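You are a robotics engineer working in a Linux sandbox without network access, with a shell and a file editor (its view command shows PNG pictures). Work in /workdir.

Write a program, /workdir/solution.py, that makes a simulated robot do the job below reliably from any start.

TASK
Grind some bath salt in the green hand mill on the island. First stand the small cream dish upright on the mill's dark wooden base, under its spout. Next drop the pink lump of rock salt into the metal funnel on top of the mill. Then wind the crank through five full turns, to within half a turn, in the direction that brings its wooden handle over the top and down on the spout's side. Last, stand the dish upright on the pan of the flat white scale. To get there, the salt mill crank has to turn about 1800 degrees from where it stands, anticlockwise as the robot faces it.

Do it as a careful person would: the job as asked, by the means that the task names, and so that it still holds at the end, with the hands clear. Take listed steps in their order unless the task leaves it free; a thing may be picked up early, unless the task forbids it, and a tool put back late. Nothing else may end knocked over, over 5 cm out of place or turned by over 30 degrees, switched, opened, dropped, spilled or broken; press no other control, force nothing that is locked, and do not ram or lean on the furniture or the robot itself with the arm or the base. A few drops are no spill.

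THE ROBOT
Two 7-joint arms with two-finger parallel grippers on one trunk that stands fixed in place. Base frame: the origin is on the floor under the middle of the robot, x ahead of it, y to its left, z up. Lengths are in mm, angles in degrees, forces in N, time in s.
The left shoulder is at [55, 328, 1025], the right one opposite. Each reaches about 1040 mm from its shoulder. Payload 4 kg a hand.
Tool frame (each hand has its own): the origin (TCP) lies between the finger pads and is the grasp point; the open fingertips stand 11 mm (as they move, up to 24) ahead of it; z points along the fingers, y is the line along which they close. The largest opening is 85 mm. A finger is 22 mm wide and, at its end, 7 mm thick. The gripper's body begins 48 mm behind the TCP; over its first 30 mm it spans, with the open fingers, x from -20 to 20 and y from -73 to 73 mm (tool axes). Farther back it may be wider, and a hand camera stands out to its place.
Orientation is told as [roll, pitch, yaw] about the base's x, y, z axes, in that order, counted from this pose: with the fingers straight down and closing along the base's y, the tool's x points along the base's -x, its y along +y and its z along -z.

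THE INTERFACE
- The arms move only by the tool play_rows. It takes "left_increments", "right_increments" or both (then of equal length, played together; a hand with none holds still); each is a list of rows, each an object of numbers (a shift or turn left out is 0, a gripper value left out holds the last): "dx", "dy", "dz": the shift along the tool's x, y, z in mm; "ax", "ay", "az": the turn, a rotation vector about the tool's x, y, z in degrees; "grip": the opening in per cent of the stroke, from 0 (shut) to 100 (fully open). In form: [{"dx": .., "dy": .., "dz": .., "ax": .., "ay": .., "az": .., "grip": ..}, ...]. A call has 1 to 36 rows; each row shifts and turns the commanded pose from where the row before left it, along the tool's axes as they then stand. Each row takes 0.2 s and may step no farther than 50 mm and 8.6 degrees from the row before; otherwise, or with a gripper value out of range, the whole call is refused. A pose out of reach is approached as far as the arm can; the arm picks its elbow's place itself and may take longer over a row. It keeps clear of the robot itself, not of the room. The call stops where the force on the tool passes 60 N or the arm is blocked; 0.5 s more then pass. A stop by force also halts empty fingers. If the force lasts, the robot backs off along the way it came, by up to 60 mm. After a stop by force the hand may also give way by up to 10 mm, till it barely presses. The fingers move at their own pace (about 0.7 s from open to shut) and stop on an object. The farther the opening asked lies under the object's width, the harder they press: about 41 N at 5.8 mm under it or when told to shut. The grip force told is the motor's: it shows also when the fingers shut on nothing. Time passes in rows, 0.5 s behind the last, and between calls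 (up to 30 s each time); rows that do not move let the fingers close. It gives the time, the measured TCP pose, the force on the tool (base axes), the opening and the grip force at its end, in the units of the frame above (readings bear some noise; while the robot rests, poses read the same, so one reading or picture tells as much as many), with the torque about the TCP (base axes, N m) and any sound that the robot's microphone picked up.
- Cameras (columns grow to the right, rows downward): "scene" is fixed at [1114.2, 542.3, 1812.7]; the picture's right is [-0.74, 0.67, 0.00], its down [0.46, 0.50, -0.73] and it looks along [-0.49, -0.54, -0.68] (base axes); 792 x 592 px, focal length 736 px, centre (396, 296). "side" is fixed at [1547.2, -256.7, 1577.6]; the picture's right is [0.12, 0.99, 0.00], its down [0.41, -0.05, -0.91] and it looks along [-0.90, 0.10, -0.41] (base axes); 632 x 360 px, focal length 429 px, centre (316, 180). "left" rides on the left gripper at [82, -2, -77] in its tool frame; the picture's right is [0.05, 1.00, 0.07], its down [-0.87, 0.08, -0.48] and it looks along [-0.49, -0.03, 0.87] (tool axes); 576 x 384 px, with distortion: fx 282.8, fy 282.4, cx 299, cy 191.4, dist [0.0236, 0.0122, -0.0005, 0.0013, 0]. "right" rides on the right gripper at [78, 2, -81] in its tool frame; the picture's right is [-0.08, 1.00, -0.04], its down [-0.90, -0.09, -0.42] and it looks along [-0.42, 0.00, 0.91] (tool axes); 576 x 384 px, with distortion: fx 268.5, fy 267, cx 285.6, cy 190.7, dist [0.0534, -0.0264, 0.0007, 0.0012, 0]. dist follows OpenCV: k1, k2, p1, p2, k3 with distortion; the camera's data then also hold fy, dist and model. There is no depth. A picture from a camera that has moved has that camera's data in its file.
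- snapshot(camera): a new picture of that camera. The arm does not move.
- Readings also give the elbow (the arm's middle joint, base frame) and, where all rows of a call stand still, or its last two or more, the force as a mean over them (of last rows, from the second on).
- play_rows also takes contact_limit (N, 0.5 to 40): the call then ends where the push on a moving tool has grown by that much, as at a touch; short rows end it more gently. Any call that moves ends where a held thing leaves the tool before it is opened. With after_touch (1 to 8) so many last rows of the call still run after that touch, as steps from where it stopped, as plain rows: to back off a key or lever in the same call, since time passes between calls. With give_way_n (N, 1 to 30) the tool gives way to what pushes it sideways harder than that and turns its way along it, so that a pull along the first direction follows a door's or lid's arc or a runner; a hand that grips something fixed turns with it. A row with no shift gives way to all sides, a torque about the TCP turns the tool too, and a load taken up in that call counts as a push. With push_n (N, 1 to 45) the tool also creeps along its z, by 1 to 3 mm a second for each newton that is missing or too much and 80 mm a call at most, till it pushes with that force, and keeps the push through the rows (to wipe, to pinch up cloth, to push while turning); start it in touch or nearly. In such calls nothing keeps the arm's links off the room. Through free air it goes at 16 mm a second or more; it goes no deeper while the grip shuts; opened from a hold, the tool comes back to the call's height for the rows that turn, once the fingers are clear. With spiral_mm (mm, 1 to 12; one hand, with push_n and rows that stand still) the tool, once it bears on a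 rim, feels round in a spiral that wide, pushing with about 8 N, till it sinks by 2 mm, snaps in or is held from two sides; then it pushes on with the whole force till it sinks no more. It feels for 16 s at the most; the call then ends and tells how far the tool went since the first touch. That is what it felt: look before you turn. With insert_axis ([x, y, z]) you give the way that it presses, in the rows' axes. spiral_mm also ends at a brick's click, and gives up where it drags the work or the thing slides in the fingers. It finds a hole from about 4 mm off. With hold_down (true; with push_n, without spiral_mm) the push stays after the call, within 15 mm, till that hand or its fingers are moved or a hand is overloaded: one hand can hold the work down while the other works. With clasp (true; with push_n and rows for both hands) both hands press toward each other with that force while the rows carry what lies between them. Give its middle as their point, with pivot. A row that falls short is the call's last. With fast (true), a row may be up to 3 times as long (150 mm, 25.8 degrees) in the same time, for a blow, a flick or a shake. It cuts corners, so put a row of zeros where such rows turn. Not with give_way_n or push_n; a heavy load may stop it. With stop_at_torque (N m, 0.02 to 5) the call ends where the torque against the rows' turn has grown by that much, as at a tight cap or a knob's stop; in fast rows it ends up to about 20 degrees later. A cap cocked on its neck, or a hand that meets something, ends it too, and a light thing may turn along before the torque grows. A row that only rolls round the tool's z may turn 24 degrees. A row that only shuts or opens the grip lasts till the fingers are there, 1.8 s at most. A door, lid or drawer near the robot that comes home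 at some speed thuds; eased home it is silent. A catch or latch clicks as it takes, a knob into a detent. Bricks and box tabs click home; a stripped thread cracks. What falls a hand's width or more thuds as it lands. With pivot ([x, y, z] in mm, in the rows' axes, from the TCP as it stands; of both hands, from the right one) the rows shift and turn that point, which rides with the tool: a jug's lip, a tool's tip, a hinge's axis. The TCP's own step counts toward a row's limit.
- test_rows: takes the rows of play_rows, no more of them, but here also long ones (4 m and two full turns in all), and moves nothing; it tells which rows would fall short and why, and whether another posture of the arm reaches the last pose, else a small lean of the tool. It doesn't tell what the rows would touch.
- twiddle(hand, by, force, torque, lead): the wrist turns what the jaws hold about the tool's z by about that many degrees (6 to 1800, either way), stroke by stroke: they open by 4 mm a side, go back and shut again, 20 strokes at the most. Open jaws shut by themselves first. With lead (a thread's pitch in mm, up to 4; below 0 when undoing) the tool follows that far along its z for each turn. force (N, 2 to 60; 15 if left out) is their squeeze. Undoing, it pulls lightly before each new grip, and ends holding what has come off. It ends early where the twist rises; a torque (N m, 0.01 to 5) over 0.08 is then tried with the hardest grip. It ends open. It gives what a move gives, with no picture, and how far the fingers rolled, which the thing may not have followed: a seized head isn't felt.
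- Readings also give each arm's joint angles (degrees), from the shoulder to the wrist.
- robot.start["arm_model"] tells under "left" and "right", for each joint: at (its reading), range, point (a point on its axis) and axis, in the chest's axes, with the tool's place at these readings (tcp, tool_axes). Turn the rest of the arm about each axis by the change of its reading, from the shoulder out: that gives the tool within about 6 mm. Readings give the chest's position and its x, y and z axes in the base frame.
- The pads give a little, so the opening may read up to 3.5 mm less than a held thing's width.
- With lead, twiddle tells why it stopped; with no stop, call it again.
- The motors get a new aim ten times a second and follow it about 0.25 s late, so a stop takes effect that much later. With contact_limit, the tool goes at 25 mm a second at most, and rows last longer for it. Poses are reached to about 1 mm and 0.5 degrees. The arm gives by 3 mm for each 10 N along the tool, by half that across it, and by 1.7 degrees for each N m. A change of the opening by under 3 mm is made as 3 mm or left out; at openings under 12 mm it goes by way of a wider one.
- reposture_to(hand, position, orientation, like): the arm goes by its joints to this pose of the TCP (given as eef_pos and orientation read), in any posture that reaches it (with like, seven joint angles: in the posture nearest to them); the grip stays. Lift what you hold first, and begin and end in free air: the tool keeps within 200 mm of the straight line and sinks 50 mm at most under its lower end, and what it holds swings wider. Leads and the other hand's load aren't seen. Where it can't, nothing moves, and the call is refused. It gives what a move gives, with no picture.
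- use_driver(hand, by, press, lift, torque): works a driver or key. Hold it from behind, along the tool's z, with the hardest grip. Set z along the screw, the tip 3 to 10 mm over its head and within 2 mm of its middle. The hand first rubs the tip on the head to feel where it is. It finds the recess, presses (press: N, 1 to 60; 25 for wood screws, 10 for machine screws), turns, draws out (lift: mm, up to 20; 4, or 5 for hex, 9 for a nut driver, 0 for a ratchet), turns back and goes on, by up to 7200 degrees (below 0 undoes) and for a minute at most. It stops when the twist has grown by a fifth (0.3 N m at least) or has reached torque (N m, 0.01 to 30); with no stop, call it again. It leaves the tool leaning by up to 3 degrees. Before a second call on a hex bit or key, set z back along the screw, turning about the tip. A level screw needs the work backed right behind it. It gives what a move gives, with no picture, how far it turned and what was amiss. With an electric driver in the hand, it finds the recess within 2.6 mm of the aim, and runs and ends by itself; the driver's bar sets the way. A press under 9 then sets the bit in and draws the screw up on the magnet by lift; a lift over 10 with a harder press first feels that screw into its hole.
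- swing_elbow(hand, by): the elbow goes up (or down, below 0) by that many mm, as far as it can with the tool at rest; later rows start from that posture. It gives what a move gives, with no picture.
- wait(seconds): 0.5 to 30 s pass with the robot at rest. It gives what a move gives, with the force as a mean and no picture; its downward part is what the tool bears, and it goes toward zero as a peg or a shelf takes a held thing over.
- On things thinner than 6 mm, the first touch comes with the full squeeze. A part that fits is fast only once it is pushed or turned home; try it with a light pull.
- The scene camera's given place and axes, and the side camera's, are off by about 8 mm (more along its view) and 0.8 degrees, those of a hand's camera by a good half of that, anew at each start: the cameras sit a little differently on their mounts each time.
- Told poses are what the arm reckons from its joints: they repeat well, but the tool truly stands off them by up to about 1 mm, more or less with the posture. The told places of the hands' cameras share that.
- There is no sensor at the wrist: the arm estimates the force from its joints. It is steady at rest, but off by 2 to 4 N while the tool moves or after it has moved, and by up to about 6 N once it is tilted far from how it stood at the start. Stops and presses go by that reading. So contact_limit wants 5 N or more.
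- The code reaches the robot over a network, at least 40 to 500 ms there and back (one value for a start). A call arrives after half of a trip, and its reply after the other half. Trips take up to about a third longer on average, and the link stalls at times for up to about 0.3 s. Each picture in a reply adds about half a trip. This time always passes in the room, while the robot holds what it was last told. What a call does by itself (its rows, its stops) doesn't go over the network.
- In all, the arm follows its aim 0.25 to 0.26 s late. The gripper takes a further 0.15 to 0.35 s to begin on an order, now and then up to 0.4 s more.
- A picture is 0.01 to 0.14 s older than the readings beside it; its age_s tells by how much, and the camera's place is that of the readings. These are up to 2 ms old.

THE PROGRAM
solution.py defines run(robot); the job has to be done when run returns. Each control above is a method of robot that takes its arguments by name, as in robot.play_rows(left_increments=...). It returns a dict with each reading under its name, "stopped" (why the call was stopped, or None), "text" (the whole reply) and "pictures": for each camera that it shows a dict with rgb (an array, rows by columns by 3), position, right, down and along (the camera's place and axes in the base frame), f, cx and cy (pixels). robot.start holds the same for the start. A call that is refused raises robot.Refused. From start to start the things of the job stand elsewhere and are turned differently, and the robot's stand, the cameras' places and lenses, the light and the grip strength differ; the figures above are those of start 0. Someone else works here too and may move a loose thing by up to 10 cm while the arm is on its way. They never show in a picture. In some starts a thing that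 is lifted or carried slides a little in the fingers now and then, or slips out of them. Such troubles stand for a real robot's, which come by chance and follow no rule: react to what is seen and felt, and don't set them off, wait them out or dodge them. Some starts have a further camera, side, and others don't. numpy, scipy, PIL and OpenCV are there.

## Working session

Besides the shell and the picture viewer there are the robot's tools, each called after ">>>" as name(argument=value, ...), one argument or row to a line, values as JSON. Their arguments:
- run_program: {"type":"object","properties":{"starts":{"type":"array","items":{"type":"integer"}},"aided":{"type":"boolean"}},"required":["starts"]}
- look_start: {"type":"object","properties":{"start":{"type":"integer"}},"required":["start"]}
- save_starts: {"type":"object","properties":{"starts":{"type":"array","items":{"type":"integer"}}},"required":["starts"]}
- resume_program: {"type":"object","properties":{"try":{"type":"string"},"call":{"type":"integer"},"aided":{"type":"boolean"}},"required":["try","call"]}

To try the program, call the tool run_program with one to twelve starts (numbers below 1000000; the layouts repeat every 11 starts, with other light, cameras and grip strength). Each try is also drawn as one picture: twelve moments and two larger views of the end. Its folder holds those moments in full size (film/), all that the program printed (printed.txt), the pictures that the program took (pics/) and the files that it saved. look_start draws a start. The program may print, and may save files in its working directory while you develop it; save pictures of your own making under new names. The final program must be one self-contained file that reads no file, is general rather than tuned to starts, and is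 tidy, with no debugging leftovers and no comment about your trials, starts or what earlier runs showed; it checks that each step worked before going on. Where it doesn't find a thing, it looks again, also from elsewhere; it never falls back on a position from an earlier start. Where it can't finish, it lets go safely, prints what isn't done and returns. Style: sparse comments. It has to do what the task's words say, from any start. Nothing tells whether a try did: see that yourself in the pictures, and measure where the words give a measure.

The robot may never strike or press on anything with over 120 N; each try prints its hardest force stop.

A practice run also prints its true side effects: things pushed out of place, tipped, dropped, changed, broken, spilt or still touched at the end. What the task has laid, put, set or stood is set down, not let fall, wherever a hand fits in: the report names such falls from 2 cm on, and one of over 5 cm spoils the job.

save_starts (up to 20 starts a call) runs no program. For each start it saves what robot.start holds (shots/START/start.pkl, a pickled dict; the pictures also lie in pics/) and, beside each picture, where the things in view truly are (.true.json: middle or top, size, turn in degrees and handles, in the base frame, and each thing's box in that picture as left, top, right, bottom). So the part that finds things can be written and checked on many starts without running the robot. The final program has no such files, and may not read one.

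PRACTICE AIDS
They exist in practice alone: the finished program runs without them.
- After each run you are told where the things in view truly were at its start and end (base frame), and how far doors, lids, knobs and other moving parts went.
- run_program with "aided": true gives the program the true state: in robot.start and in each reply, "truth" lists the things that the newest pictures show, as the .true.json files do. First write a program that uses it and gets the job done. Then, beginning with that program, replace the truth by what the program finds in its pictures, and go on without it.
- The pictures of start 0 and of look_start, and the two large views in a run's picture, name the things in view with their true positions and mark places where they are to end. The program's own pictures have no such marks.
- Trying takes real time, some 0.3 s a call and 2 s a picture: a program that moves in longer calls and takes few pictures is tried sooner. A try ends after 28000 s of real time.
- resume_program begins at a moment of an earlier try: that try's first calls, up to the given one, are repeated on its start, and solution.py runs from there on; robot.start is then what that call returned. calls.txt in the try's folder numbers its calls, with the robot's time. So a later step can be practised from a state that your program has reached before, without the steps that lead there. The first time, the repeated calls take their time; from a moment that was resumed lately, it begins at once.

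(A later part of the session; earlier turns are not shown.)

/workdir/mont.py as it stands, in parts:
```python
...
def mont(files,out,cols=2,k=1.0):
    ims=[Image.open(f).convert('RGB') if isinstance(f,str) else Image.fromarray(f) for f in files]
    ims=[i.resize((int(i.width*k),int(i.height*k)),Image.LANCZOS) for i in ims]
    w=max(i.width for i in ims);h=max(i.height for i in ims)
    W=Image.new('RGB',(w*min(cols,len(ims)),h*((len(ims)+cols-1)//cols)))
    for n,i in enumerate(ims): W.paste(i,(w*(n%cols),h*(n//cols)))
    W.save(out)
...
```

```bash
cd /workdir; cat src/b_arm.py; cat src/dbg.py
```

```text
# ---------------------------------------------------------------- the arms

def fingertip(opening):
    """How far the fingertips stand ahead of the TCP."""
    return math.sqrt(57.0 ** 2 - (opening / 2 - 5.5) ** 2) - 32.4


def hand_balls(opening):
    """Balls (x, y, z, radius) that cover the hand, in the tool frame."""
    pad, tip = opening / 2, fingertip(opening)
    knuckle = np.array([55 + 7 * opening / STROKE, -63 - 24 * opening / STROKE])
    joint = np.array([pad + 25, tip - 51])
    balls = [(0, 0, -72, 30), (0, 0, -100, 44), (0, 0, -135, 44), (0, 0, -175, 48), (0, 0, -220, 50),
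             (0, 0, -265, 56), (87, 0, -94, 29), (60, 0, -115, 18), (-46, 0, -120, 27)]
    for side in (-1, 1):
        balls += [(x, side * (pad + 3.5), tip - 4, 4.5) for x in (-7.5, 7.5)]
        balls += [(x, side * (pad + 5), tip - 22, 7) for x in (-6, 6)]
        balls += [(x, side * (pad + 9), tip - 46, 10) for x in (-11, 11)]
        balls += [(0, side * y, z, 14) for y, z in np.linspace(joint - [4, 0], knuckle - [4, 0], 3)]
        balls.append((58, side * 28, -152, 26))
    return np.array(balls, float)


class Arm:
    """Kinematics of one arm; every method takes batches."""

    def __init__(self, start, hand):
        model = start["arm_model"][hand]
        chest = make_pose(start["chest position"], np.array(start["chest axes"], float).T)
        self.hand = hand
        self.limits = np.array(model["range"], float)
        self.zero = np.array(model["at"], float)
        self.points = apply(chest, model["point"])
        self.axes = unit(np.array(model["axis"]) @ chest[:3, :3].T)
        self.tool = chest @ make_pose(model["tcp"], np.array(model["tool_axes"], float).T)
        tool, points, axes = self.forward(np.zeros(7))
        self.signs = np.round(axes.sum(-1))
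        self.shoulder = np.append(points[0, :2], points[1, 2])
        self.lengths = np.diff([*points[[1, 3, 5], 2], tool[2, 3]])
        self.upright = make_pose(np.zeros(3), tool[:3, :3])

    def forward(self, joints):
        """The tool's pose, and each joint's point and axis."""
        link = shift(np.zeros(joints.shape[:-1] + (3,)))
        points, axes = [], []
        for i, (point, axis) in enumerate(zip(self.points, self.axes)):
            points.append(link[..., :3, :3] @ point + place_of(link))
            axes.append(link[..., :3, :3] @ axis)
            step = turn(axis, joints[..., i] - self.zero[i])
            step[..., :3, 3] = point - step[..., :3, :3] @ point
            link = link @ step
        return link @ self.tool, np.stack(points, -2), np.stack(axes, -2)

    def follow(self, joints, pose, rounds=3):
        """The least change of the joints that reaches the pose, and by how far it misses."""
        for left in range(rounds, -1, -1):
            tool, points, axes = self.forward(joints)
            spin = 0.5 * np.cross(tool[..., :3, :3], pose[..., :3, :3], axis=-2).sum(-1)
            error = np.concatenate([(place_of(pose) - place_of(tool)) / 1000, spin], -1)
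            if not left:
                return joints, 1000 * norm(error)
            rates = np.concatenate([np.cross(axes, place_of(tool)[..., None, :] - points) / 1000, axes], -1)
            square = np.swapaxes(rates, -1, -2) @ rates + 1e-5 * np.eye(6)
            change = np.degrees(rates @ np.linalg.solve(square, error[..., None]))[..., 0]
            joints = joints + np.clip(change, -25, 25)

    def track(self, joints, paths):
        """Joints and spare travel along paths of poses (... x steps x 4 x 4)."""
        joints = np.broadcast_to(joints, paths.shape[:-3] + (7,))
        trail, spare = [], []
        for i in range(paths.shape[-3]):
            joints, miss = self.follow(joints, paths[..., i, :, :])
            trail.append(joints)
            spare.append(self.spare(joints, miss))
        return np.stack(trail, -2), np.stack(spare, -1)

    def inverse(self, pose):
        """Elbow-up joints for the pose, and their spare travel."""
        upper, fore, hand = self.lengths
        wrist = place_of(pose) - hand * pose[..., :3, 2] - self.shoulder
        cosine = (norm(wrist) ** 2 - upper ** 2 - fore ** 2) / (2 * upper * fore)
        elbow = np.arccos(np.clip(cosine, -0.9, 0.995))
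        lean = np.arccos(unit(wrist)[..., 2]) - np.arctan2(fore * np.sin(elbow), upper + fore * np.cos(elbow))
        forearm = turn(UP, bearing(wrist)) @ turn([0, 1, 0], np.degrees(lean + elbow))
        rest = np.swapaxes(forearm, -1, -2) @ pose @ self.upright.T
        twist = bearing(rest[..., :2, 2])
        way = np.where(np.abs(twist) > 115, -1.0, 1.0)
        joints = self.signs * np.stack([
            bearing(wrist), np.degrees(lean), np.zeros_like(lean), np.degrees(elbow),
            wrap(twist + 90 * (1 - way)), way * np.degrees(np.arccos(np.clip(rest[..., 2, 2], -1, 1))),
            np.degrees(np.arctan2(way * rest[..., 2, 1], -way * rest[..., 2, 0]))], -1)
        joints, miss = self.follow(joints, pose, 2)
        return joints, self.spare(joints, miss)

    def spare(self, joints, miss=0.0):
        """Degrees left to the nearest joint's end; an almost straight elbow counts as an end."""
        left = np.minimum(joints - self.limits[:, 0], self.limits[:, 1] - joints).min(-1)
        return np.where(miss < 2.0, np.minimum(left, (joints[..., 3] - 14) / 2), -99.0)

    def balls(self, joints, opening, load=None):
        """Centres and radii of balls that cover the hand, its load and the arm."""
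        tool, points, _ = self.forward(joints)
        local = hand_balls(opening) if load is None else np.vstack([hand_balls(opening), load])
        shoulder, elbow, wrist = (points[..., i, None, :] for i in (1, 3, 5))
        share = np.linspace(0, 1, 6)[:, None]
        limbs = np.concatenate([wrist + share * (elbow - wrist), elbow + share[1:4] * (shoulder - elbow)], -2)
        return (np.concatenate([apply(tool, local[:, :3]), limbs], -2),
                np.append(local[:, 3], np.full(limbs.shape[-2], 72.0)))

    def clearance(self, joints, solids, opening, load=None):
        centres, radii = self.balls(joints, opening, load)
        return (distance_to(solids, centres) - radii).min(-1)

    def posture(self, facing, lean, elbow, wrist):
        return self.signs * np.array([facing, lean, 0, elbow, 0, wrist, 0], float)


class Driver:
    """Moves the arms and keeps the newest readings."""

    def __init__(self, robot):
        self.robot = robot
        self.state = robot.start
        self.arms = {hand: Arm(robot.start, hand) for hand in HANDS}
        self.random = np.random.default_rng(0)

    def pose(self, hand):
        axes = Rotation.from_euler("xyz", self.state[f"{hand}_orientation"], degrees=True).as_matrix()
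        return make_pose(self.state[f"{hand}_eef_pos"], axes @ FINGERS_DOWN)

    def joints(self, hand):
        return np.array(self.state[f"{hand}_joint angles"], float)

    def opening(self, hand):
        return float(np.clip(self.state[f"{hand}_grip_width"], 0, STROKE))

    def force(self, hand):
        return np.array(self.state[f"{hand}_wrist_force"], float)

    def rest(self, seconds=0.5):
        self.state = self.robot.wait(seconds=seconds)

    def play(self, hand, rows, **options):
        self.state = self.robot.play_rows(**{f"{hand}_increments": rows}, **options)
        dbg_state(self, hand, len(rows))  #DBG

    def try_move(self, hand, poses, step=35.0, angle=7.0, origin=None, **options):
        """Goes through the poses; tells why it stopped early, or None."""
        origin = self.pose(hand) if origin is None else origin
        path = np.array([origin, *densify([origin, *poses], step, angle)])
        steps = np.linalg.inv(path[:-1]) @ path[1:]
        rows = [dict(zip(("dx", "dy", "dz", "ax", "ay", "az"), map(float, (*move, *spin))))
                for move, spin in zip(place_of(steps), rotation_vector(steps))]
        for first in range(0, len(rows), 36):
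            self.play(hand, rows[first:first + 36], **options)
            if self.state["stopped"]:
                return str(self.state["stopped"])
            if any("out of reach" in name for name in self.state):
                return "out of reach"
        return None

    def move(self, hand, poses, step=35.0, angle=7.0, **options):
        stopped = self.try_move(hand, poses, step, angle, **options)
        if stopped:
            raise Trouble(f"the {hand} arm stopped ({stopped})")

    def grip(self, hand, opening):
        self.play(hand, [{"grip": float(np.clip(100 * opening / STROKE, 0, 100))}, {}, {}])

    def repose(self, hand, joints):
        pose = self.arms[hand].forward(joints)[0]
        angles = Rotation.from_matrix(pose[:3, :3] @ FINGERS_DOWN).as_euler("xyz", degrees=True)
        self.state = self.robot.reposture_to(hand=hand, position=place_of(pose).tolist(),
                                             orientation=angles.tolist(), like=joints.tolist())
        dbg_state(self, hand, 'repose')  #DBG

    def own_body(self, hand):
        """The mast and the other arm, as solids."""
        other = HANDS[hand == "left"]
        tool, points, _ = self.arms[other].forward(self.joints(other))
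        corners = [points[0], points[1], points[3], points[5], place_of(tool)]
        limbs = [rod(a - 50 * unit(b - a), b + 50 * unit(b - a), radius)
                 for a, b, radius in zip(corners, corners[1:], (70, 70, 70, 115))]
        return limbs + [rod(800 * UP, 1900 * UP, 70)]

    def route(self, hand, goal, solids, opening, load=None):
        """Poses of a clear way to the goal's joints, or None."""
        arm, start = self.arms[hand], self.joints(hand)
        ends = arm.clearance(np.array([start, goal]), solids, opening, load)
        raised = [arm.posture(arm.signs[0] * q[0] + arm.signs[2] * q[2], 0, 65, 85) for q in (start, goal)]
        count = 240
        lift = self.random.uniform(0, 1, (count, 2, 1)) ** 2
        vias = np.array([start, goal]) + self.random.uniform(0, 0.4, (count, 2, 1)) * [goal - start, start - goal]
        vias[..., :6] += (lift * (raised - vias))[..., :6]
        vias += self.random.normal(0, 1, vias.shape) * self.random.uniform(0, 12, (count, 1, 1)) * [1, 1, 0, 1, 1, 1, 1]
        vias[0] = np.linspace(start, goal, 4)[1:3]
        knots = [np.tile(start, (count, 1)), vias[:, 0], vias[:, 1], np.tile(goal, (count, 1))]
        trails = np.concatenate([np.linspace(a, b, 13, axis=1)[:, 1:] for a, b in zip(knots, knots[1:])], 1)
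        paths = arm.forward(trails)[0]
        away = [norm(place_of(paths) - place_of(arm.forward(q)[0])) for q in (start, goal)]
        wanted = np.minimum(45, np.minimum(ends[0] - 3 + 0.15 * away[0], ends[1] - 3 + 0.15 * away[1]))
        clear = (arm.clearance(trails, solids, opening, load) >= wanted).all(1)
        order = np.argsort(sum(norm(b - a) for a, b in zip(knots, knots[1:])))
        order = order[clear[order]][:40]
        if not len(order):
            return None
        trails, spare = arm.track(start, paths[order])
        good = ((spare.min(1) > min(2.0, arm.spare(start) - 1))
                & (arm.clearance(trails, solids, opening, load) >= wanted[order] - 3).all(1))
        return paths[order[good][0]] if good.any() else None

    def travel(self, hand, goal, solids, load=None, step=45.0):
        """Brings the arm to the goal's joints without touching the solids."""
        arm, solids = self.arms[hand], solids + self.own_body(hand)
        for _ in range(3):
            path = self.route(hand, goal, solids, self.opening(hand), load)
            if path is not None:
                break
        else:
            raise Trouble(f"no clear way for the {hand} arm")
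        kept = [self.pose(hand)]
        for pose, after in zip(path[:-1], path[1:]):
            if len(between(kept[-1], after, step, 7.5)) > 1:
                kept.append(pose)
        self.move(hand, [*kept[1:], path[-1]], step, 7.5)
        elbows = arm.forward(np.array([self.joints(hand), goal]))[1][:, 3]
        dbg('travel: joints off', np.round(self.joints(hand) - goal), 'elbow', round(norm(elbows[0] - elbows[1])))  #DBG


import pickle
np.set_printoptions(suppress=True, precision=1, linewidth=200)
def dbg(*a): print(*a)
def dbg_state(d, h, n):
    L=d.state
    extra={k:v for k,v in L.items() if k not in d.robot.start and 'allow' not in k and k!='truth'}
    print('  ',L['t'],h[0].upper(),n,L[h+'_eef_pos'],'F',L[h+'_wrist_force'],'T',L[h+'_ft_torque'],'w',L[h+'_grip_width'],L[h+'_gripper_force'],'q',[round(x) for x in L[h+'_joint angles']],L['stopped'] or '',extra or '')
```

```bash
cd /workdir; cat src/e4.py; echo ------; cat src/e5.py; echo -----; cat mock.py tr.py mont.py rect.py
```

```text
def truth(robot,cams=('scene','side')):
    T={}
    for c in cams: T.update({t['name']:t for t in robot.snapshot(camera=c)['truth']})
    return T
def rim_grasp(az,lean,flip,flare=12):
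    a=math.radians(flare); z=np.array([-math.sin(a),0,-math.cos(a)]); y=np.array([math.cos(a),0,-math.sin(a)])
    wall=make_pose([43.5,0,33],np.column_stack([np.cross(y,z),y,z]))
    return turn(UP,az)@wall@turn([0,1,0],lean)@turn(UP,flip)@shift([0,0,-12])
def run(robot):
    d=Driver(robot); shots=[]
    T={t['name']:t for t in robot.start['truth']}
    def snap(h,tag):
        r=robot.snapshot(camera=h); shots.append(dict(tag=tag,cam=h,pic=r['pictures'][h],tool=d.pose(h) if h in HANDS else None))
        D={t['name']:t for t in r['truth']}
        print(tag,[(n,D[n]['centre'],D[n].get('yaw'),D[n].get('tilt'),D[n].get('now')) for n in ('salt dish','rock salt lump','salt mill','salt mill crank') if n in D])
        return D
    m=T['salt mill']; zt=m['foot_top_z'][0]; M=shift([*m['centre'][:2],zt])@turn(UP,m['yaw'])
    P=lambda *p: apply(M,[p])[0]
    body=[floor_at(zt-10),box(M@shift([0,0,3]),[85,100,3]),box(M@shift([0,62,80]),[31,20,72]),rod(P(-47,40,152),P(47,40,152),41),cone(P(0,26,185),P(0,26,258),24,63),rod(P(0,10,141),P(0,-35,118),12),rod(P(40,40,152),P(77,40,152),6)]
    solids=body+[rod(P(68,40,242),P(145,40,242),12),rod(P(72,40,152),P(72,40,242),6)]
    for h,sg in zip(HANDS,(1,-1)):
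        d.move(h,[shift([-45,0,120])@d.pose(h)])
        d.repose(h,d.arms[h].posture(15*sg,8,55,95))
    try:
        # touch test
        h='right'; arm=d.arms[h]
        spot=np.array([440,-400,zt+60]); A=make_pose(spot,np.diag([1.,-1,-1]))
        d.travel(h,arm.inverse(A)[0],solids)
        for w in (0,85):
            d.grip(h,w)
            print('touch',w,d.try_move(h,[shift([0,0,-60])@A],2,contact_limit=6)); print('above',d.pose(h)[2,3]-zt)
            for k in range(3): d.play(h,[{},{}])
            for k in range(5): d.play(h,[{'dz':-1},{},{}])
            d.move(h,[A])
        d.travel(h,arm.posture(-25,8,55,95),solids)
        h='left'; arm=d.arms[h]
        a=np.array([*T['salt dish']['centre'][:2],zt]); b=P(0,-43,16)
        az,lean,flip=combinations(range(0,360,15),range(-45,46,15),(0,180)); G=rim_grasp(az,lean,flip)
        sc=[]
        for p in (a,b):
            q,sp=arm.inverse(shift(p)@G); sc.append(np.minimum(np.minimum(sp,arm.clearance(q,solids,32)),20)+3*G[:,2,0]-np.abs(lean)/20)
        i=(sc[0]+sc[1]).argmax(); print(az[i],lean[i],flip[i],sc[0][i],sc[1][i]); G=G[i]; back=shift([0,0,-50])
        d.grip(h,32); d.travel(h,arm.inverse(shift(a)@G@back)[0],solids+[rod(a,a+41*UP,47)]); D=snap(h,'pre')
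        a=np.array([*D['salt dish']['centre'][:2],zt]); d.move(h,[shift(a)@G@back])
        d.move(h,[shift(a)@G],10); snap(h,'at'); d.grip(h,0); snap(h,'gripped'); d.move(h,[shift(a+35*UP)@G],10); snap(h,'lifted')
        d.move(h,[shift(b+20*UP)@G],20); snap(h,'over'); print(d.try_move(h,[shift(b-6*UP)@G],1.5,contact_limit=5)); snap(h,'down'); d.grip(h,32); d.move(h,[shift(b)@G@back],10); snap(h,'placed')
        solids.append(rod(b,b+41*UP,47)); body.append(solids[-1])
        d.travel(h,arm.posture(25,8,55,95),solids)
        h='right'; arm=d.arms[h]
        l=np.array(T['rock salt lump']['centre']); A=make_pose([l[0],l[1],zt+27],np.diag([1.,-1,-1]))@turn(UP,30)
        d.grip(h,45); d.travel(h,arm.inverse(A@back)[0],solids); D=snap(h,'lump'); A[:2,3]=D['rock salt lump']['centre'][:2]
        d.move(h,[A@back,A],10); d.grip(h,15); snap(h,'lumpg'); d.move(h,[A@back],10)
        az,tl=combinations(range(0,360,15),(20,30,40,50)); F=shift(P(0,26,245))@turn(UP,az)@turn([0,1,0],-tl)@make_pose([0,0,0],np.diag([1.,-1,-1]))@shift([0,0,-16])
        q,sp=arm.inverse(F); i=(np.minimum(sp,15)-tl/10).argmax(); F=F[i]
        d.travel(h,arm.inverse(F@back)[0],solids); snap(h,'overfunnel'); d.move(h,[F],10); d.grip(h,40); d.move(h,[F@back],10); snap(h,'dropped')
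        tl,roll,flip=combinations(range(20,71,10),range(-60,61,15),(0,180))
        R=M@turn([1,0,0],roll)@turn([0,1,0],tl)@make_pose([0,0,0],FINGERS_DOWN)@turn(UP,flip); R[:,:3,3]=0
        def H(th): return apply(M@shift([120,40,152])@turn([1,0,0],th),[[0,0,90]])[...,0,:]
        C=shift(H(np.arange(0,360,30.)))[None]@R[:,None]@shift([0,0,-3])
        q,sp=arm.inverse(C); cl=arm.clearance(q,body+[rod(P(67,40,152),P(77,40,152),96)],22)
        s=np.minimum(sp.min(1),cl.min(1))+R[:,2,0]; i=s.argmax(); print('crank',tl[i],roll[i],flip[i],sp[i].min(),cl[i].min()); R=R[i]@shift([0,0,-3])
        d.grip(h,60); d.travel(h,arm.inverse(shift(H(0.))@R@back)[0],solids); snap(h,'prehandle'); d.move(h,[shift(H(0.))@R],10); snap(h,'athandle'); d.grip(h,18)
        th=0
        for stp in [45]*8+[90]*4+[360]*3:
            d.move(h,shift(H(np.linspace(th,th+stp,math.ceil(stp/10)+1)[1:]))@R); th+=stp
            if th%360==0: snap(h,'turn%d'%th)
        d.grip(h,60); d.move(h,[shift(H(0.))@R@back],10); snap(h,'released')
        d.travel(h,arm.posture(-25,8,55,95),solids)
        h='left'; arm=d.arms[h]
        d.travel(h,arm.inverse(shift(b)@G@back)[0],solids); print(snap(h,'salt').keys())
    except Trouble as e: print(e)
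    pickle.dump((shots,T),open('shots.pkl','wb'))
    print(' '*3000)
------
def run(robot):
    d=Driver(robot); shots=[]
    T={t['name']:t for t in robot.start['truth']}
    mount={}
    for h in HANDS:
        p=robot.start['pictures'][h]
        mount[h]=np.linalg.inv(d.pose(h))@make_pose(p['position'],np.column_stack([p['right'],p['down'],p['along']]))
    def st(): return {k:v for k,v in d.state.items() if k not in('pictures','truth','text')}
    for c,p in robot.start['pictures'].items(): shots.append(dict(tag='start',cam=c,pic=p,state=st()))
    def snap(h,tag):
        d.rest()
        r=robot.snapshot(camera=h); shots.append(dict(tag=tag,cam=h,pic=r['pictures'][h],state=st())); T.update({t['name']:t for t in r['truth'] if t['name'] not in T}); shots[-1]['truth']=r['truth']
    m=T['salt mill']; zt=m['foot_top_z'][0]; M=shift([*m['centre'][:2],zt])@turn(UP,m['yaw'])
    solids=[floor_at(zt+60),box(M@shift([35,20,130]),[115,90,135])]
    for h,sg in zip(HANDS,(1,-1)):
        d.try_move(h,[shift([0,0,50])@d.pose(h),make_pose([330,335*sg,1240],FINGERS_DOWN)])
        d.repose(h,d.arms[h].posture(0,0,62,88))
    for h,fs in (('left',(-28,12)),('right',(25,-10,-45))):
        for f in fs:
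            d.travel(h,d.arms[h].posture(f,14,36,88),solids); snap(h,'survey')
    snap('scene','survey')
    def look(hands,target,dirn,dist,tag):
        az,el,roll=combinations(range(0,360,20),(42,52,62,72,82),range(-90,91,30))
        eye=shift(target)@turn(UP,az)@turn([0,1,0],90-el)@shift([0,0,dist])@make_pose([0,0,0],np.array([[0,1.,0],[1,0,0],[0,0,-1]]))@turn(UP,roll)@turn([1,0,0],-7)
        off=np.degrees(np.arccos(np.clip(-eye[:,:3,2]@unit(dirn),-1,1))); best=None
        for h in hands:
            arm=d.arms[h]; q,sp=arm.inverse(eye@np.linalg.inv(mount[h])); cl=arm.clearance(q,solids,85)
            sc=np.where((sp>8)&(cl>40),-off-np.abs(q[:,6])/10-np.abs(q[:,4])/10+np.minimum(sp,20),-999); i=sc.argmax()
            if best is None or sc[i]>best[0]: best=(sc[i],h,q[i],off[i])
        if best[0]<-900: print('no view',tag); return
        _,h,q,o=best; print(tag,h,o)
        o=HANDS[h=='left']; d.travel(o,d.arms[o].posture(30 if o=='left' else -30,0,62,88),solids)
        try: d.travel(h,q,solids); snap(h,tag)
        except Trouble as e: print(e)
    X,Y=M[:3,0],M[:3,1]; c=apply(M,[[15,15,140]])[0]
    look(HANDS,c,-Y+UP*1.1,400,'mill'); look(HANDS,c,X+UP*1.1,400,'mill')
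    look(HANDS,np.array(T['salt dish']['centre']),UP,260,'dish')
    look(HANDS,np.array(T['rock salt lump']['centre']),UP,260,'lump')
    look(HANDS,np.array(T['herb scale pan']['top']),UP,340,'scale')
    pickle.dump((shots,T),open('shots.pkl','wb'))
    print(' '*3000)
-----
"""kinematic mock of the robot (no physics); for planner tests"""
import pickle,copy
exec(open('/workdir/src/a_head.py').read()+open('/workdir/src/b_arm.py').read())
from tr import alltruth
class Mock:
    class Refused(Exception): pass
    def __init__(s,layout=0):
        s.start=pickle.load(open(f'/workdir/shots/{layout}/start.pkl','rb')); s.start['truth']=list(alltruth(layout).values())
        s.arm={h:Arm(s.start,h) for h in HANDS}; s.q={h:np.array(s.start[h+'_joint angles']) for h in HANDS}; s.w={h:85. for h in HANDS}; s.t=0; s.on_step=None; s.on_grip=None; s.calls=0; s.pics=0
    def reply(s,**kw):
        s.calls+=1
        r={k:v for k,v in s.start.items() if k not in('pictures','arm_model')}; r['pictures']={}; r['t']=round(s.t,1)
        for h in HANDS:
            T=s.arm[h].forward(s.q[h])[0]
            r[h+'_eef_pos']=np.round(T[:3,3],1).tolist(); r[h+'_orientation']=np.round(Rotation.from_matrix(T[:3,:3]@FINGERS_DOWN).as_euler('xyz',degrees=True),1).tolist()
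            r[h+'_joint angles']=np.round(s.q[h],1).tolist(); r[h+'_grip_width']=s.w[h]
        r.update(kw); return r
    def wait(s,seconds): s.t+=seconds; return s.reply()
    def snapshot(s,camera): s.pics+=1; return {'pictures':{camera:s.start['pictures'][camera]},'truth':s.start['truth']}
    def reposture_to(s,hand,position,orientation,like): s.q[hand]=np.array(like); s.t+=4; return s.reply()
    def step(s,h,T):
        arm=s.arm[h]; q,miss=arm.follow(s.q[h],T,4)
        for k in range(60):
            c=np.clip(q,arm.limits[:,0],arm.limits[:,1])
            if np.abs(c-q).max()<.3: break
            q,miss=arm.follow(c,T,1)
        if miss>3 or np.abs(c-q).max()>.6 or np.abs(q-s.q[h]).max()>60: return False
        s.q[h]=q
        if s.on_step: s.on_step(h)
        return True
    def play_rows(s,left_increments=None,right_increments=None,**kw):
        h='left' if left_increments else 'right'; rows=left_increments or right_increments
        assert 1<=len(rows)<=36
        T=s.arm[h].forward(s.q[h])[0]; s.t+=.7; extra={}
        for r in rows:
            d=np.array([r.get(k,0) for k in('dx','dy','dz')],float); a=np.array([r.get(k,0) for k in('ax','ay','az')],float)
            assert norm(d)<=50 and norm(a)<=8.6,(d,a)
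            T=T@shift(d)@turn(a,norm(a)); s.t+=.2
            if 'grip' in r:
                s.w[h]=r['grip']*.85
                if s.on_grip: s.on_grip(h)
            if not s.step(h,T): extra={h+' hand out of reach, approached':'x'}
        return s.reply(**extra)
if __name__=='__main__':
    import runpy,sys,os
    m=runpy.run_path('/workdir/solution.py'); os.chdir('/tmp')
    for l in map(int,sys.argv[1:]): print('LAYOUT',l); m['run'](Mock(l))
import json,glob,numpy as np
def truth(s):
    D={}
    for f in sorted(glob.glob(f'/workdir/shots/{s}/pics/*.true.json')):
        for t in json.load(open(f))['things']: D[t['name']]=t
    return D
def alltruth(l):
    D={}
    for d in glob.glob('/workdir/shots/*'):
        s=int(d.split('/')[-1])
        if s%11==l%11: D.update(truth(s))
    return D
import sys
from PIL import Image
def mont(files,out,cols=2,k=1.0):
    ims=[Image.open(f).convert('RGB') if isinstance(f,str) else Image.fromarray(f) for f in files]
    ims=[i.resize((int(i.width*k),int(i.height*k)),Image.LANCZOS) for i in ims]
    w=max(i.width for i in ims);h=max(i.height for i in ims)
    W=Image.new('RGB',(w*min(cols,len(ims)),h*((len(ims)+cols-1)//cols)))
    for n,i in enumerate(ims): W.paste(i,(w*(n%cols),h*(n//cols)))
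    W.save(out)
if __name__=='__main__': mont(sys.argv[3:],'/workdir/v/a.png',int(sys.argv[1]),float(sys.argv[2]))
import sys,pickle,json
exec(open('/workdir/src/a_head.py').read())
from mont import mont
def proj(p,X):
    C=(X-p['position'])@np.column_stack([p['right'],p['down'],p['along']])
    x,y=C[...,0]/C[...,2],C[...,1]/C[...,2]
    k1,k2,p1,p2,k3=p.get('dist',[0]*5); r=x*x+y*y; g=1+r*(k1+r*(k2+r*k3))
    return np.stack([p['cx']+p['f']*(x*g+2*p1*x*y+p2*(r+2*x*x)),p['cy']+p.get('fy',p['f'])*(y*g+p1*(r+2*y*y)+2*p2*x*y)],-1)-0.5
def rect(p,o,u,v,ur,vr,k=2.5,g=20,gam=.7):
    a=np.arange(ur[0],ur[1],1/k); b=np.arange(vr[1],vr[0],-1/k)
    X=o+a[None,:,None]*u+b[:,None,None]*v
    m=proj(p,X).astype(np.float32)
    im=cv2.remap(p['rgb'],m[...,0],m[...,1],cv2.INTER_CUBIC); im=(255*(im/255.)**gam).astype(np.uint8)
    ov=im.copy()
    for t in range(int(np.ceil(ur[0]/g)*g),ur[1],g):
        x=int((t-ur[0])*k); cv2.line(ov,(x,0),(x,9999),(0,255,255),1)
    for t in range(int(np.ceil(vr[0]/g)*g),vr[1],g):
        y=int((vr[1]-t)*k); cv2.line(ov,(0,y),(9999,y),(0,255,255),1)
    im=cv2.addWeighted(im,.75,ov,.25,0)
    for t in range(int(np.ceil(ur[0]/g)*g),ur[1],g): cv2.putText(im,str(t),(int((t-ur[0])*k)+1,12),0,.4,(255,0,0),1)
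    for t in range(int(np.ceil(vr[0]/g)*g),vr[1],g): cv2.putText(im,str(t),(0,int((vr[1]-t)*k)-1),0,.4,(255,0,0),1)
    return im
```

```bash
cd /workdir; cat > sv.py <<'E'
import pickle,sys
from mont import mont
s=int(sys.argv[1]); k=float(sys.argv[2]) if len(sys.argv)>2 else .7
sh,T=pickle.load(open(f'runs/007_start{s}/shots.pkl','rb'))
print([(x['tag'],x['cam']) for x in sh])
import cv2
ims=[cv2.resize(x['pic']['rgb'],(576,384),interpolation=cv2.INTER_AREA) for x in sh]
mont(ims,'v/a.png',4,k)
E
python3 sv.py 22 .8
```

```text
[('start', 'scene'), ('start', 'right'), ('start', 'left'), ('start', 'side'), ('survey', 'left'), ('survey', 'left'), ('survey', 'right'), ('survey', 'right'), ('survey', 'right'), ('survey', 'scene'), ('mill', 'left'), ('mill', 'right'), ('dish', 'right'), ('lump', 'right'), ('scale', 'right')]
```

View /workdir/v/a.png

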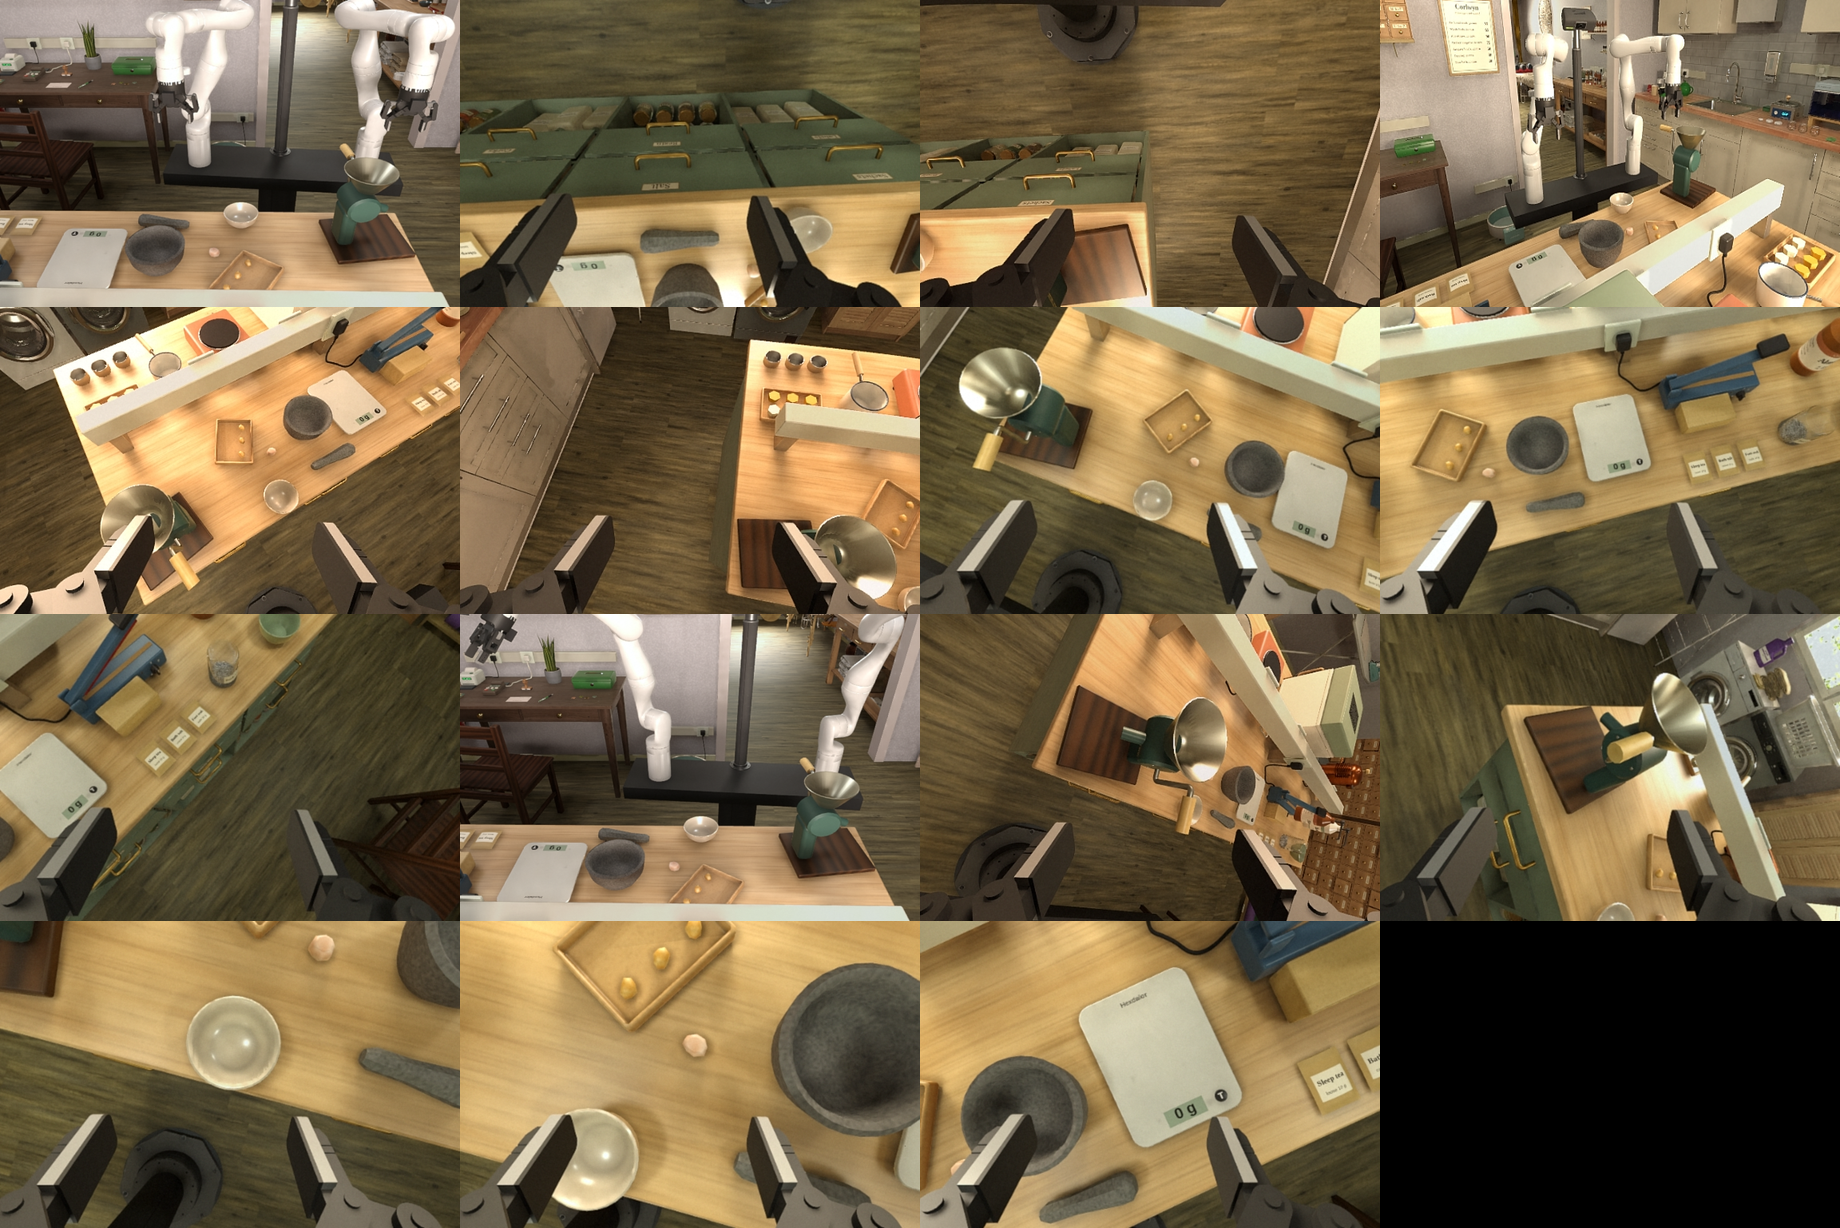

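```bash
cd /workdir; cat > sv2.py <<'E'
import pickle,sys,cv2
from mont import mont
ims=[]
for s in map(int,sys.argv[1:]):
    sh,T=pickle.load(open(f'runs/007_start{s}/shots.pkl','rb'))
    ims+=[cv2.resize(x['pic']['rgb'],(576,384),interpolation=cv2.INTER_AREA) for x in sh if x['tag']=='survey']
mont(ims,'v/a.png',6,.55)
E
python3 sv2.py 23 24 25 26 27; cp v/a.png v/b.png; python3 sv2.py 28 29 30 31 32
```

```text
(no output)
```

View /workdir/v/b.png

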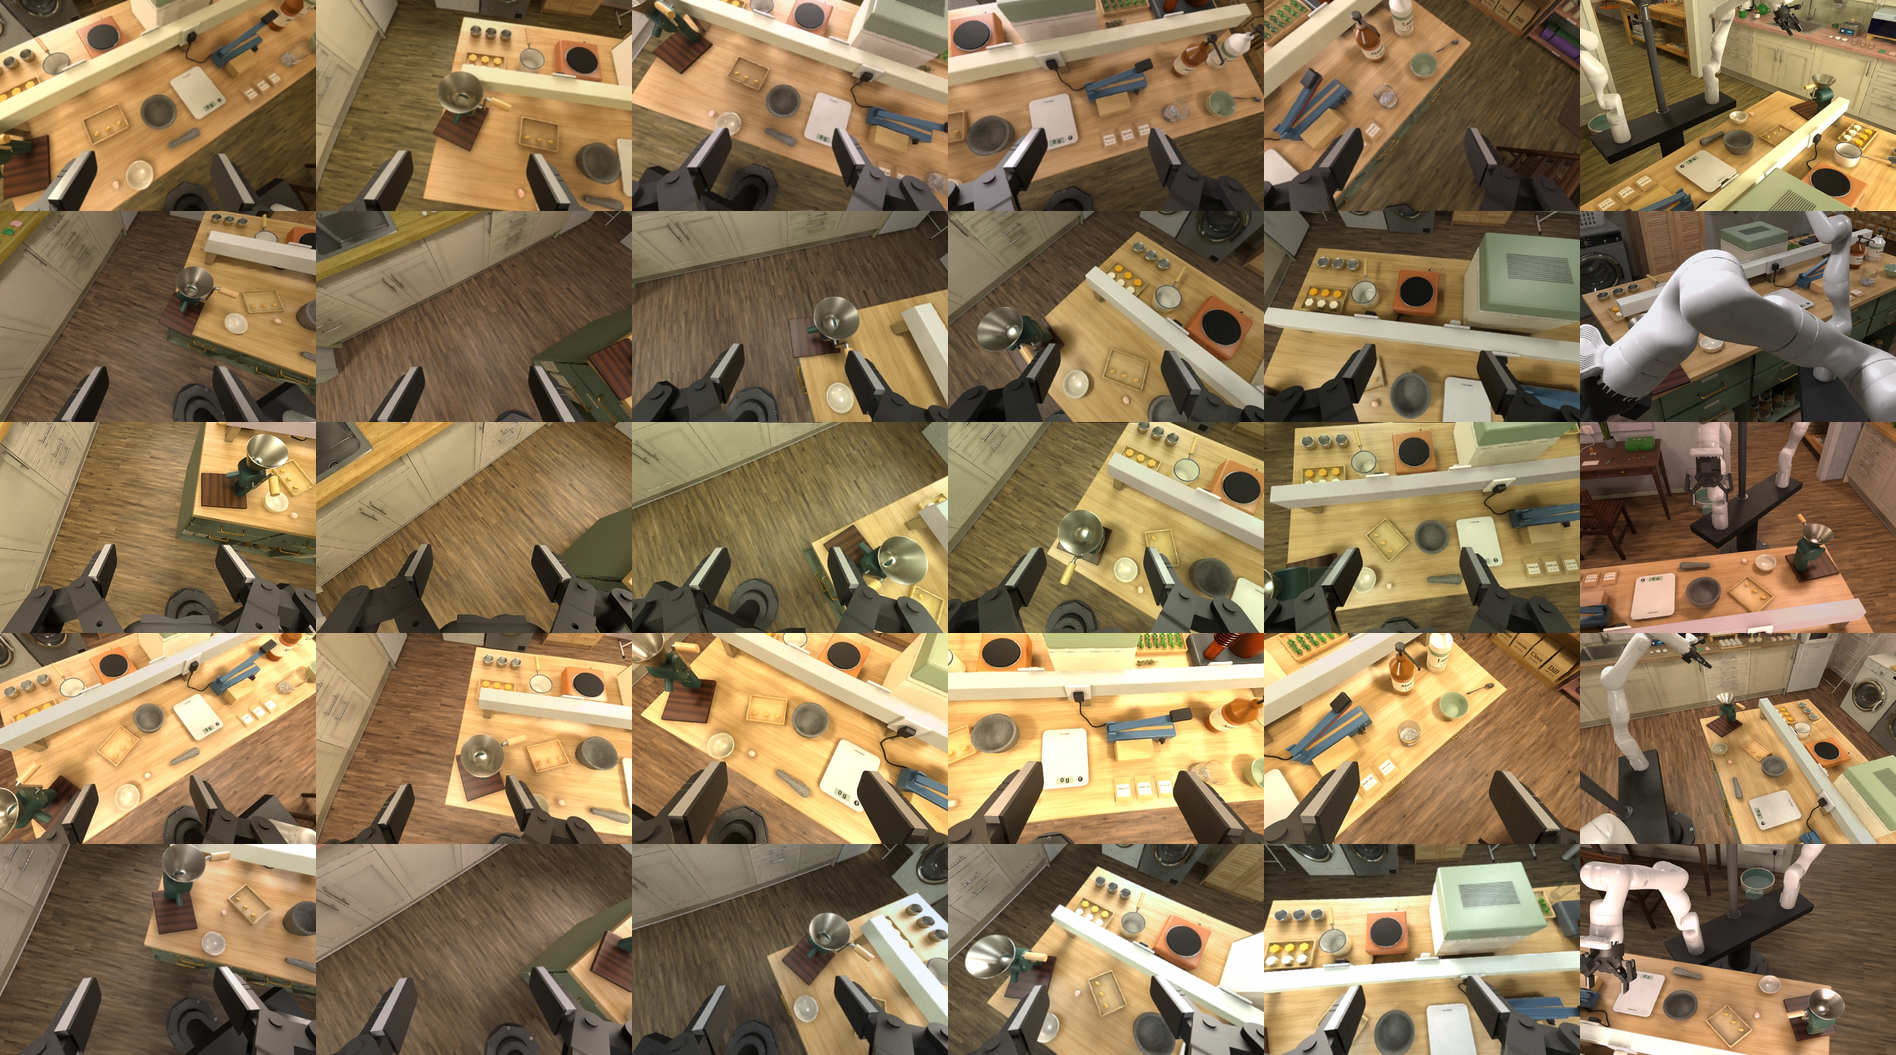

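View /workdir/v/a.png

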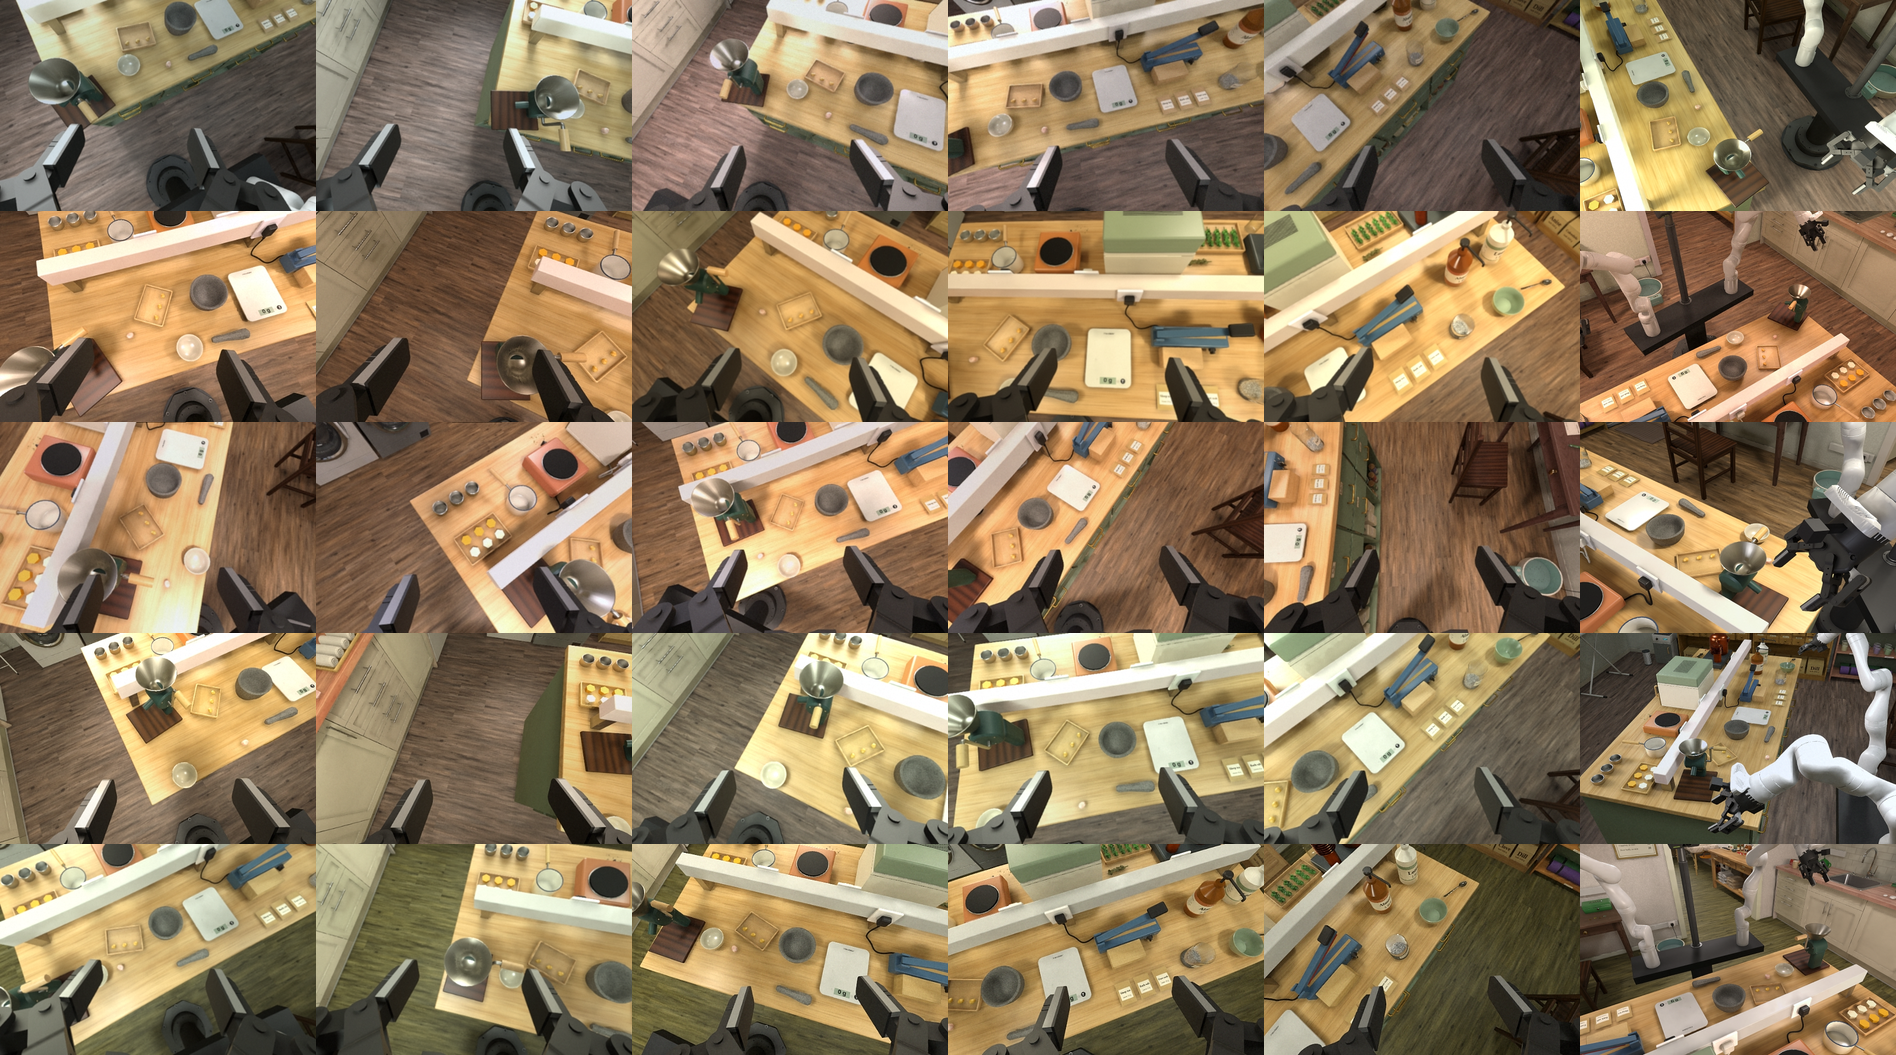

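```bash
cd /workdir; cat > t1.py <<'E'
import pickle,numpy as np
np.set_printoptions(suppress=True,precision=1,linewidth=200)
for s in range(22,33):
    sh,T=pickle.load(open(f'runs/007_start{s}/shots.pkl','rb'))
    if s==22:
        print(list(T)); 
        for n in ('salt mill','salt mill crank','salt dish','rock salt lump','herb scale'): print(T[n])
        print({k:v for k,v in sh[5]['pic'].items() if k!='rgb'}); print(sh[5]['state']['left_eef_pos'],sh[5]['state']['left_orientation'])
    print(s,*[T[n].get('size') for n in ('salt mill','salt dish','rock salt lump','herb scale')], T['salt mill']['foot_top_z'])
st=pickle.load(open('shots/0/start.pkl','rb')); print(st['arm_model']['left']['range'])
E
python3 t1.py
```

```text
['salt dish', "stand under the mill's chute", 'rock salt lump', 'salt mill', 'salt mill crank', 'herb scale pan', 'granite pestle', 'resin tear', 'granite mortar', 'lump tray', 'sachets drawer', 'salt drawer', 'herb scale', 'hot plate plug', 'herb scale tare button', 'sachet sealer plug', 'sachet sealer cord', 'open tea sachet', 'sealer rest block', 'sealer arm', 'herb drier cord']
{'name': 'salt mill', 'centre': [648.0, 216.0, 1024.0], 'size': [170.0, 200.0, 257.0], 'yaw': -167.0, 'tilt': 0, 'foot_top_z': [896.0, 1153.0]}
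{'name': 'salt mill crank', 'centre': [560.0, 155.0, 1123.0], 'handles': [[545.0, 151.0, 1138.0]], 'moves': 'turns', 'axis': [-0.98, -0.22, 0.0], 'pivot': [598.0, 163.0, 1048.0], 'now': 0.0, 'shut_open': [0.0, 360.0]}
{'name': 'salt dish', 'centre': [604.0, -116.0, 917.0], 'size': [96.0, 91.0, 41.0], 'yaw': 88.0, 'tilt': 0, 'foot_top_z': [896.0, 937.0]}
{'name': 'rock salt lump', 'centre': [744.0, -172.0, 906.0], 'size': [27.0, 23.0, 20.0], 'yaw': 101.0, 'tilt': 0, 'foot_top_z': [896.0, 916.0]}
{'name': 'herb scale', 'centre': [796.0, -490.0, 905.0], 'size': [170.0, 220.0, 18.0], 'yaw': -85.0, 'tilt': 0, 'foot_top_z': [896.0, 914.0]}
{'position': array([ 601.9,  444.4, 1514.2]), 'right': array([ 0.2, -1. , -0. ]), 'down': array([-0.9, -0.2, -0.3]), 'along': array([ 0.3,  0.1, -0.9]), 'f': 264.5, 'cx': 285.3, 'cy': 203.5, 'fy': 264.9, 'dist': array([ 0., -0., -0.,  0.,  0.]), 'model': 'radial', 'age_s': 0.121}
[598.8, 442.7, 1404.6] [0.1, 41.9, -167.9]
22 [170.0, 200.0, 257.0] [96.0, 91.0, 41.0] [27.0, 23.0, 20.0] [170.0, 220.0, 18.0] [896.0, 1153.0]
23 [170.0, 200.0, 257.0] [96.0, 91.0, 41.0] [27.0, 23.0, 20.0] [170.0, 220.0, 18.0] [902.0, 1159.0]
24 [170.0, 200.0, 257.0] [96.0, 91.0, 41.0] [27.0, 23.0, 20.0] [170.0, 220.0, 18.0] [891.0, 1148.0]
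25 [170.0, 200.0, 257.0] [96.0, 91.0, 41.0] [27.0, 23.0, 20.0] [170.0, 220.0, 18.0] [891.0, 1147.0]
26 [170.0, 200.0, 257.0] [96.0, 91.0, 41.0] [27.0, 23.0, 20.0] [170.0, 220.0, 18.0] [900.0, 1156.0]
27 [170.0, 200.0, 257.0] [96.0, 91.0, 41.0] [27.0, 23.0, 20.0] [170.0, 220.0, 18.0] [900.0, 1157.0]
28 [170.0, 200.0, 257.0] [96.0, 91.0, 41.0] [27.0, 23.0, 20.0] [170.0, 220.0, 18.0] [893.0, 1150.0]
29 [170.0, 200.0, 257.0] [96.0, 91.0, 41.0] [27.0, 23.0, 20.0] [170.0, 220.0, 18.0] [892.0, 1148.0]
30 [170.0, 200.0, 257.0] [96.0, 91.0, 41.0] [27.0, 23.0, 20.0] [170.0, 220.0, 18.0] [896.0, 1153.0]
31 [170.0, 200.0, 257.0] [96.0, 91.0, 41.0] [27.0, 23.0, 20.0] [170.0, 220.0, 18.0] [908.0, 1164.0]
32 [170.0, 200.0, 257.0] [96.0, 91.0, 41.0] [27.0, 23.0, 20.0] [170.0, 220.0, 18.0] [904.0, 1161.0]
[[-175.0, 175.0], [-126.0, 126.0], [-175.0, 175.0], [2.0, 145.0], [-175.0, 175.0], [-117.0, 117.0], [-175.0, 175.0]]
```

```bash
cd /workdir; cat > t2.py <<'E'
import pickle,numpy as np,cv2
from mont import mont
ims=[]
for s in (22,25,29):
    sh,T=pickle.load(open(f'runs/007_start{s}/shots.pkl','rb'))
    a=[x['pic']['rgb'].astype(float) for x in sh if x['cam']=='right' and x['tag']!='start']
    m=(255*(np.mean(a,0)/255)**.7).astype(np.uint8)
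    ims.append(m[200:]); ims.append((255*(a[-3]/255)**.7).astype(np.uint8)[200:])
mont(ims,'v/a.png',2,1.6)
E
python3 t2.py
```

```text
(no output)
```

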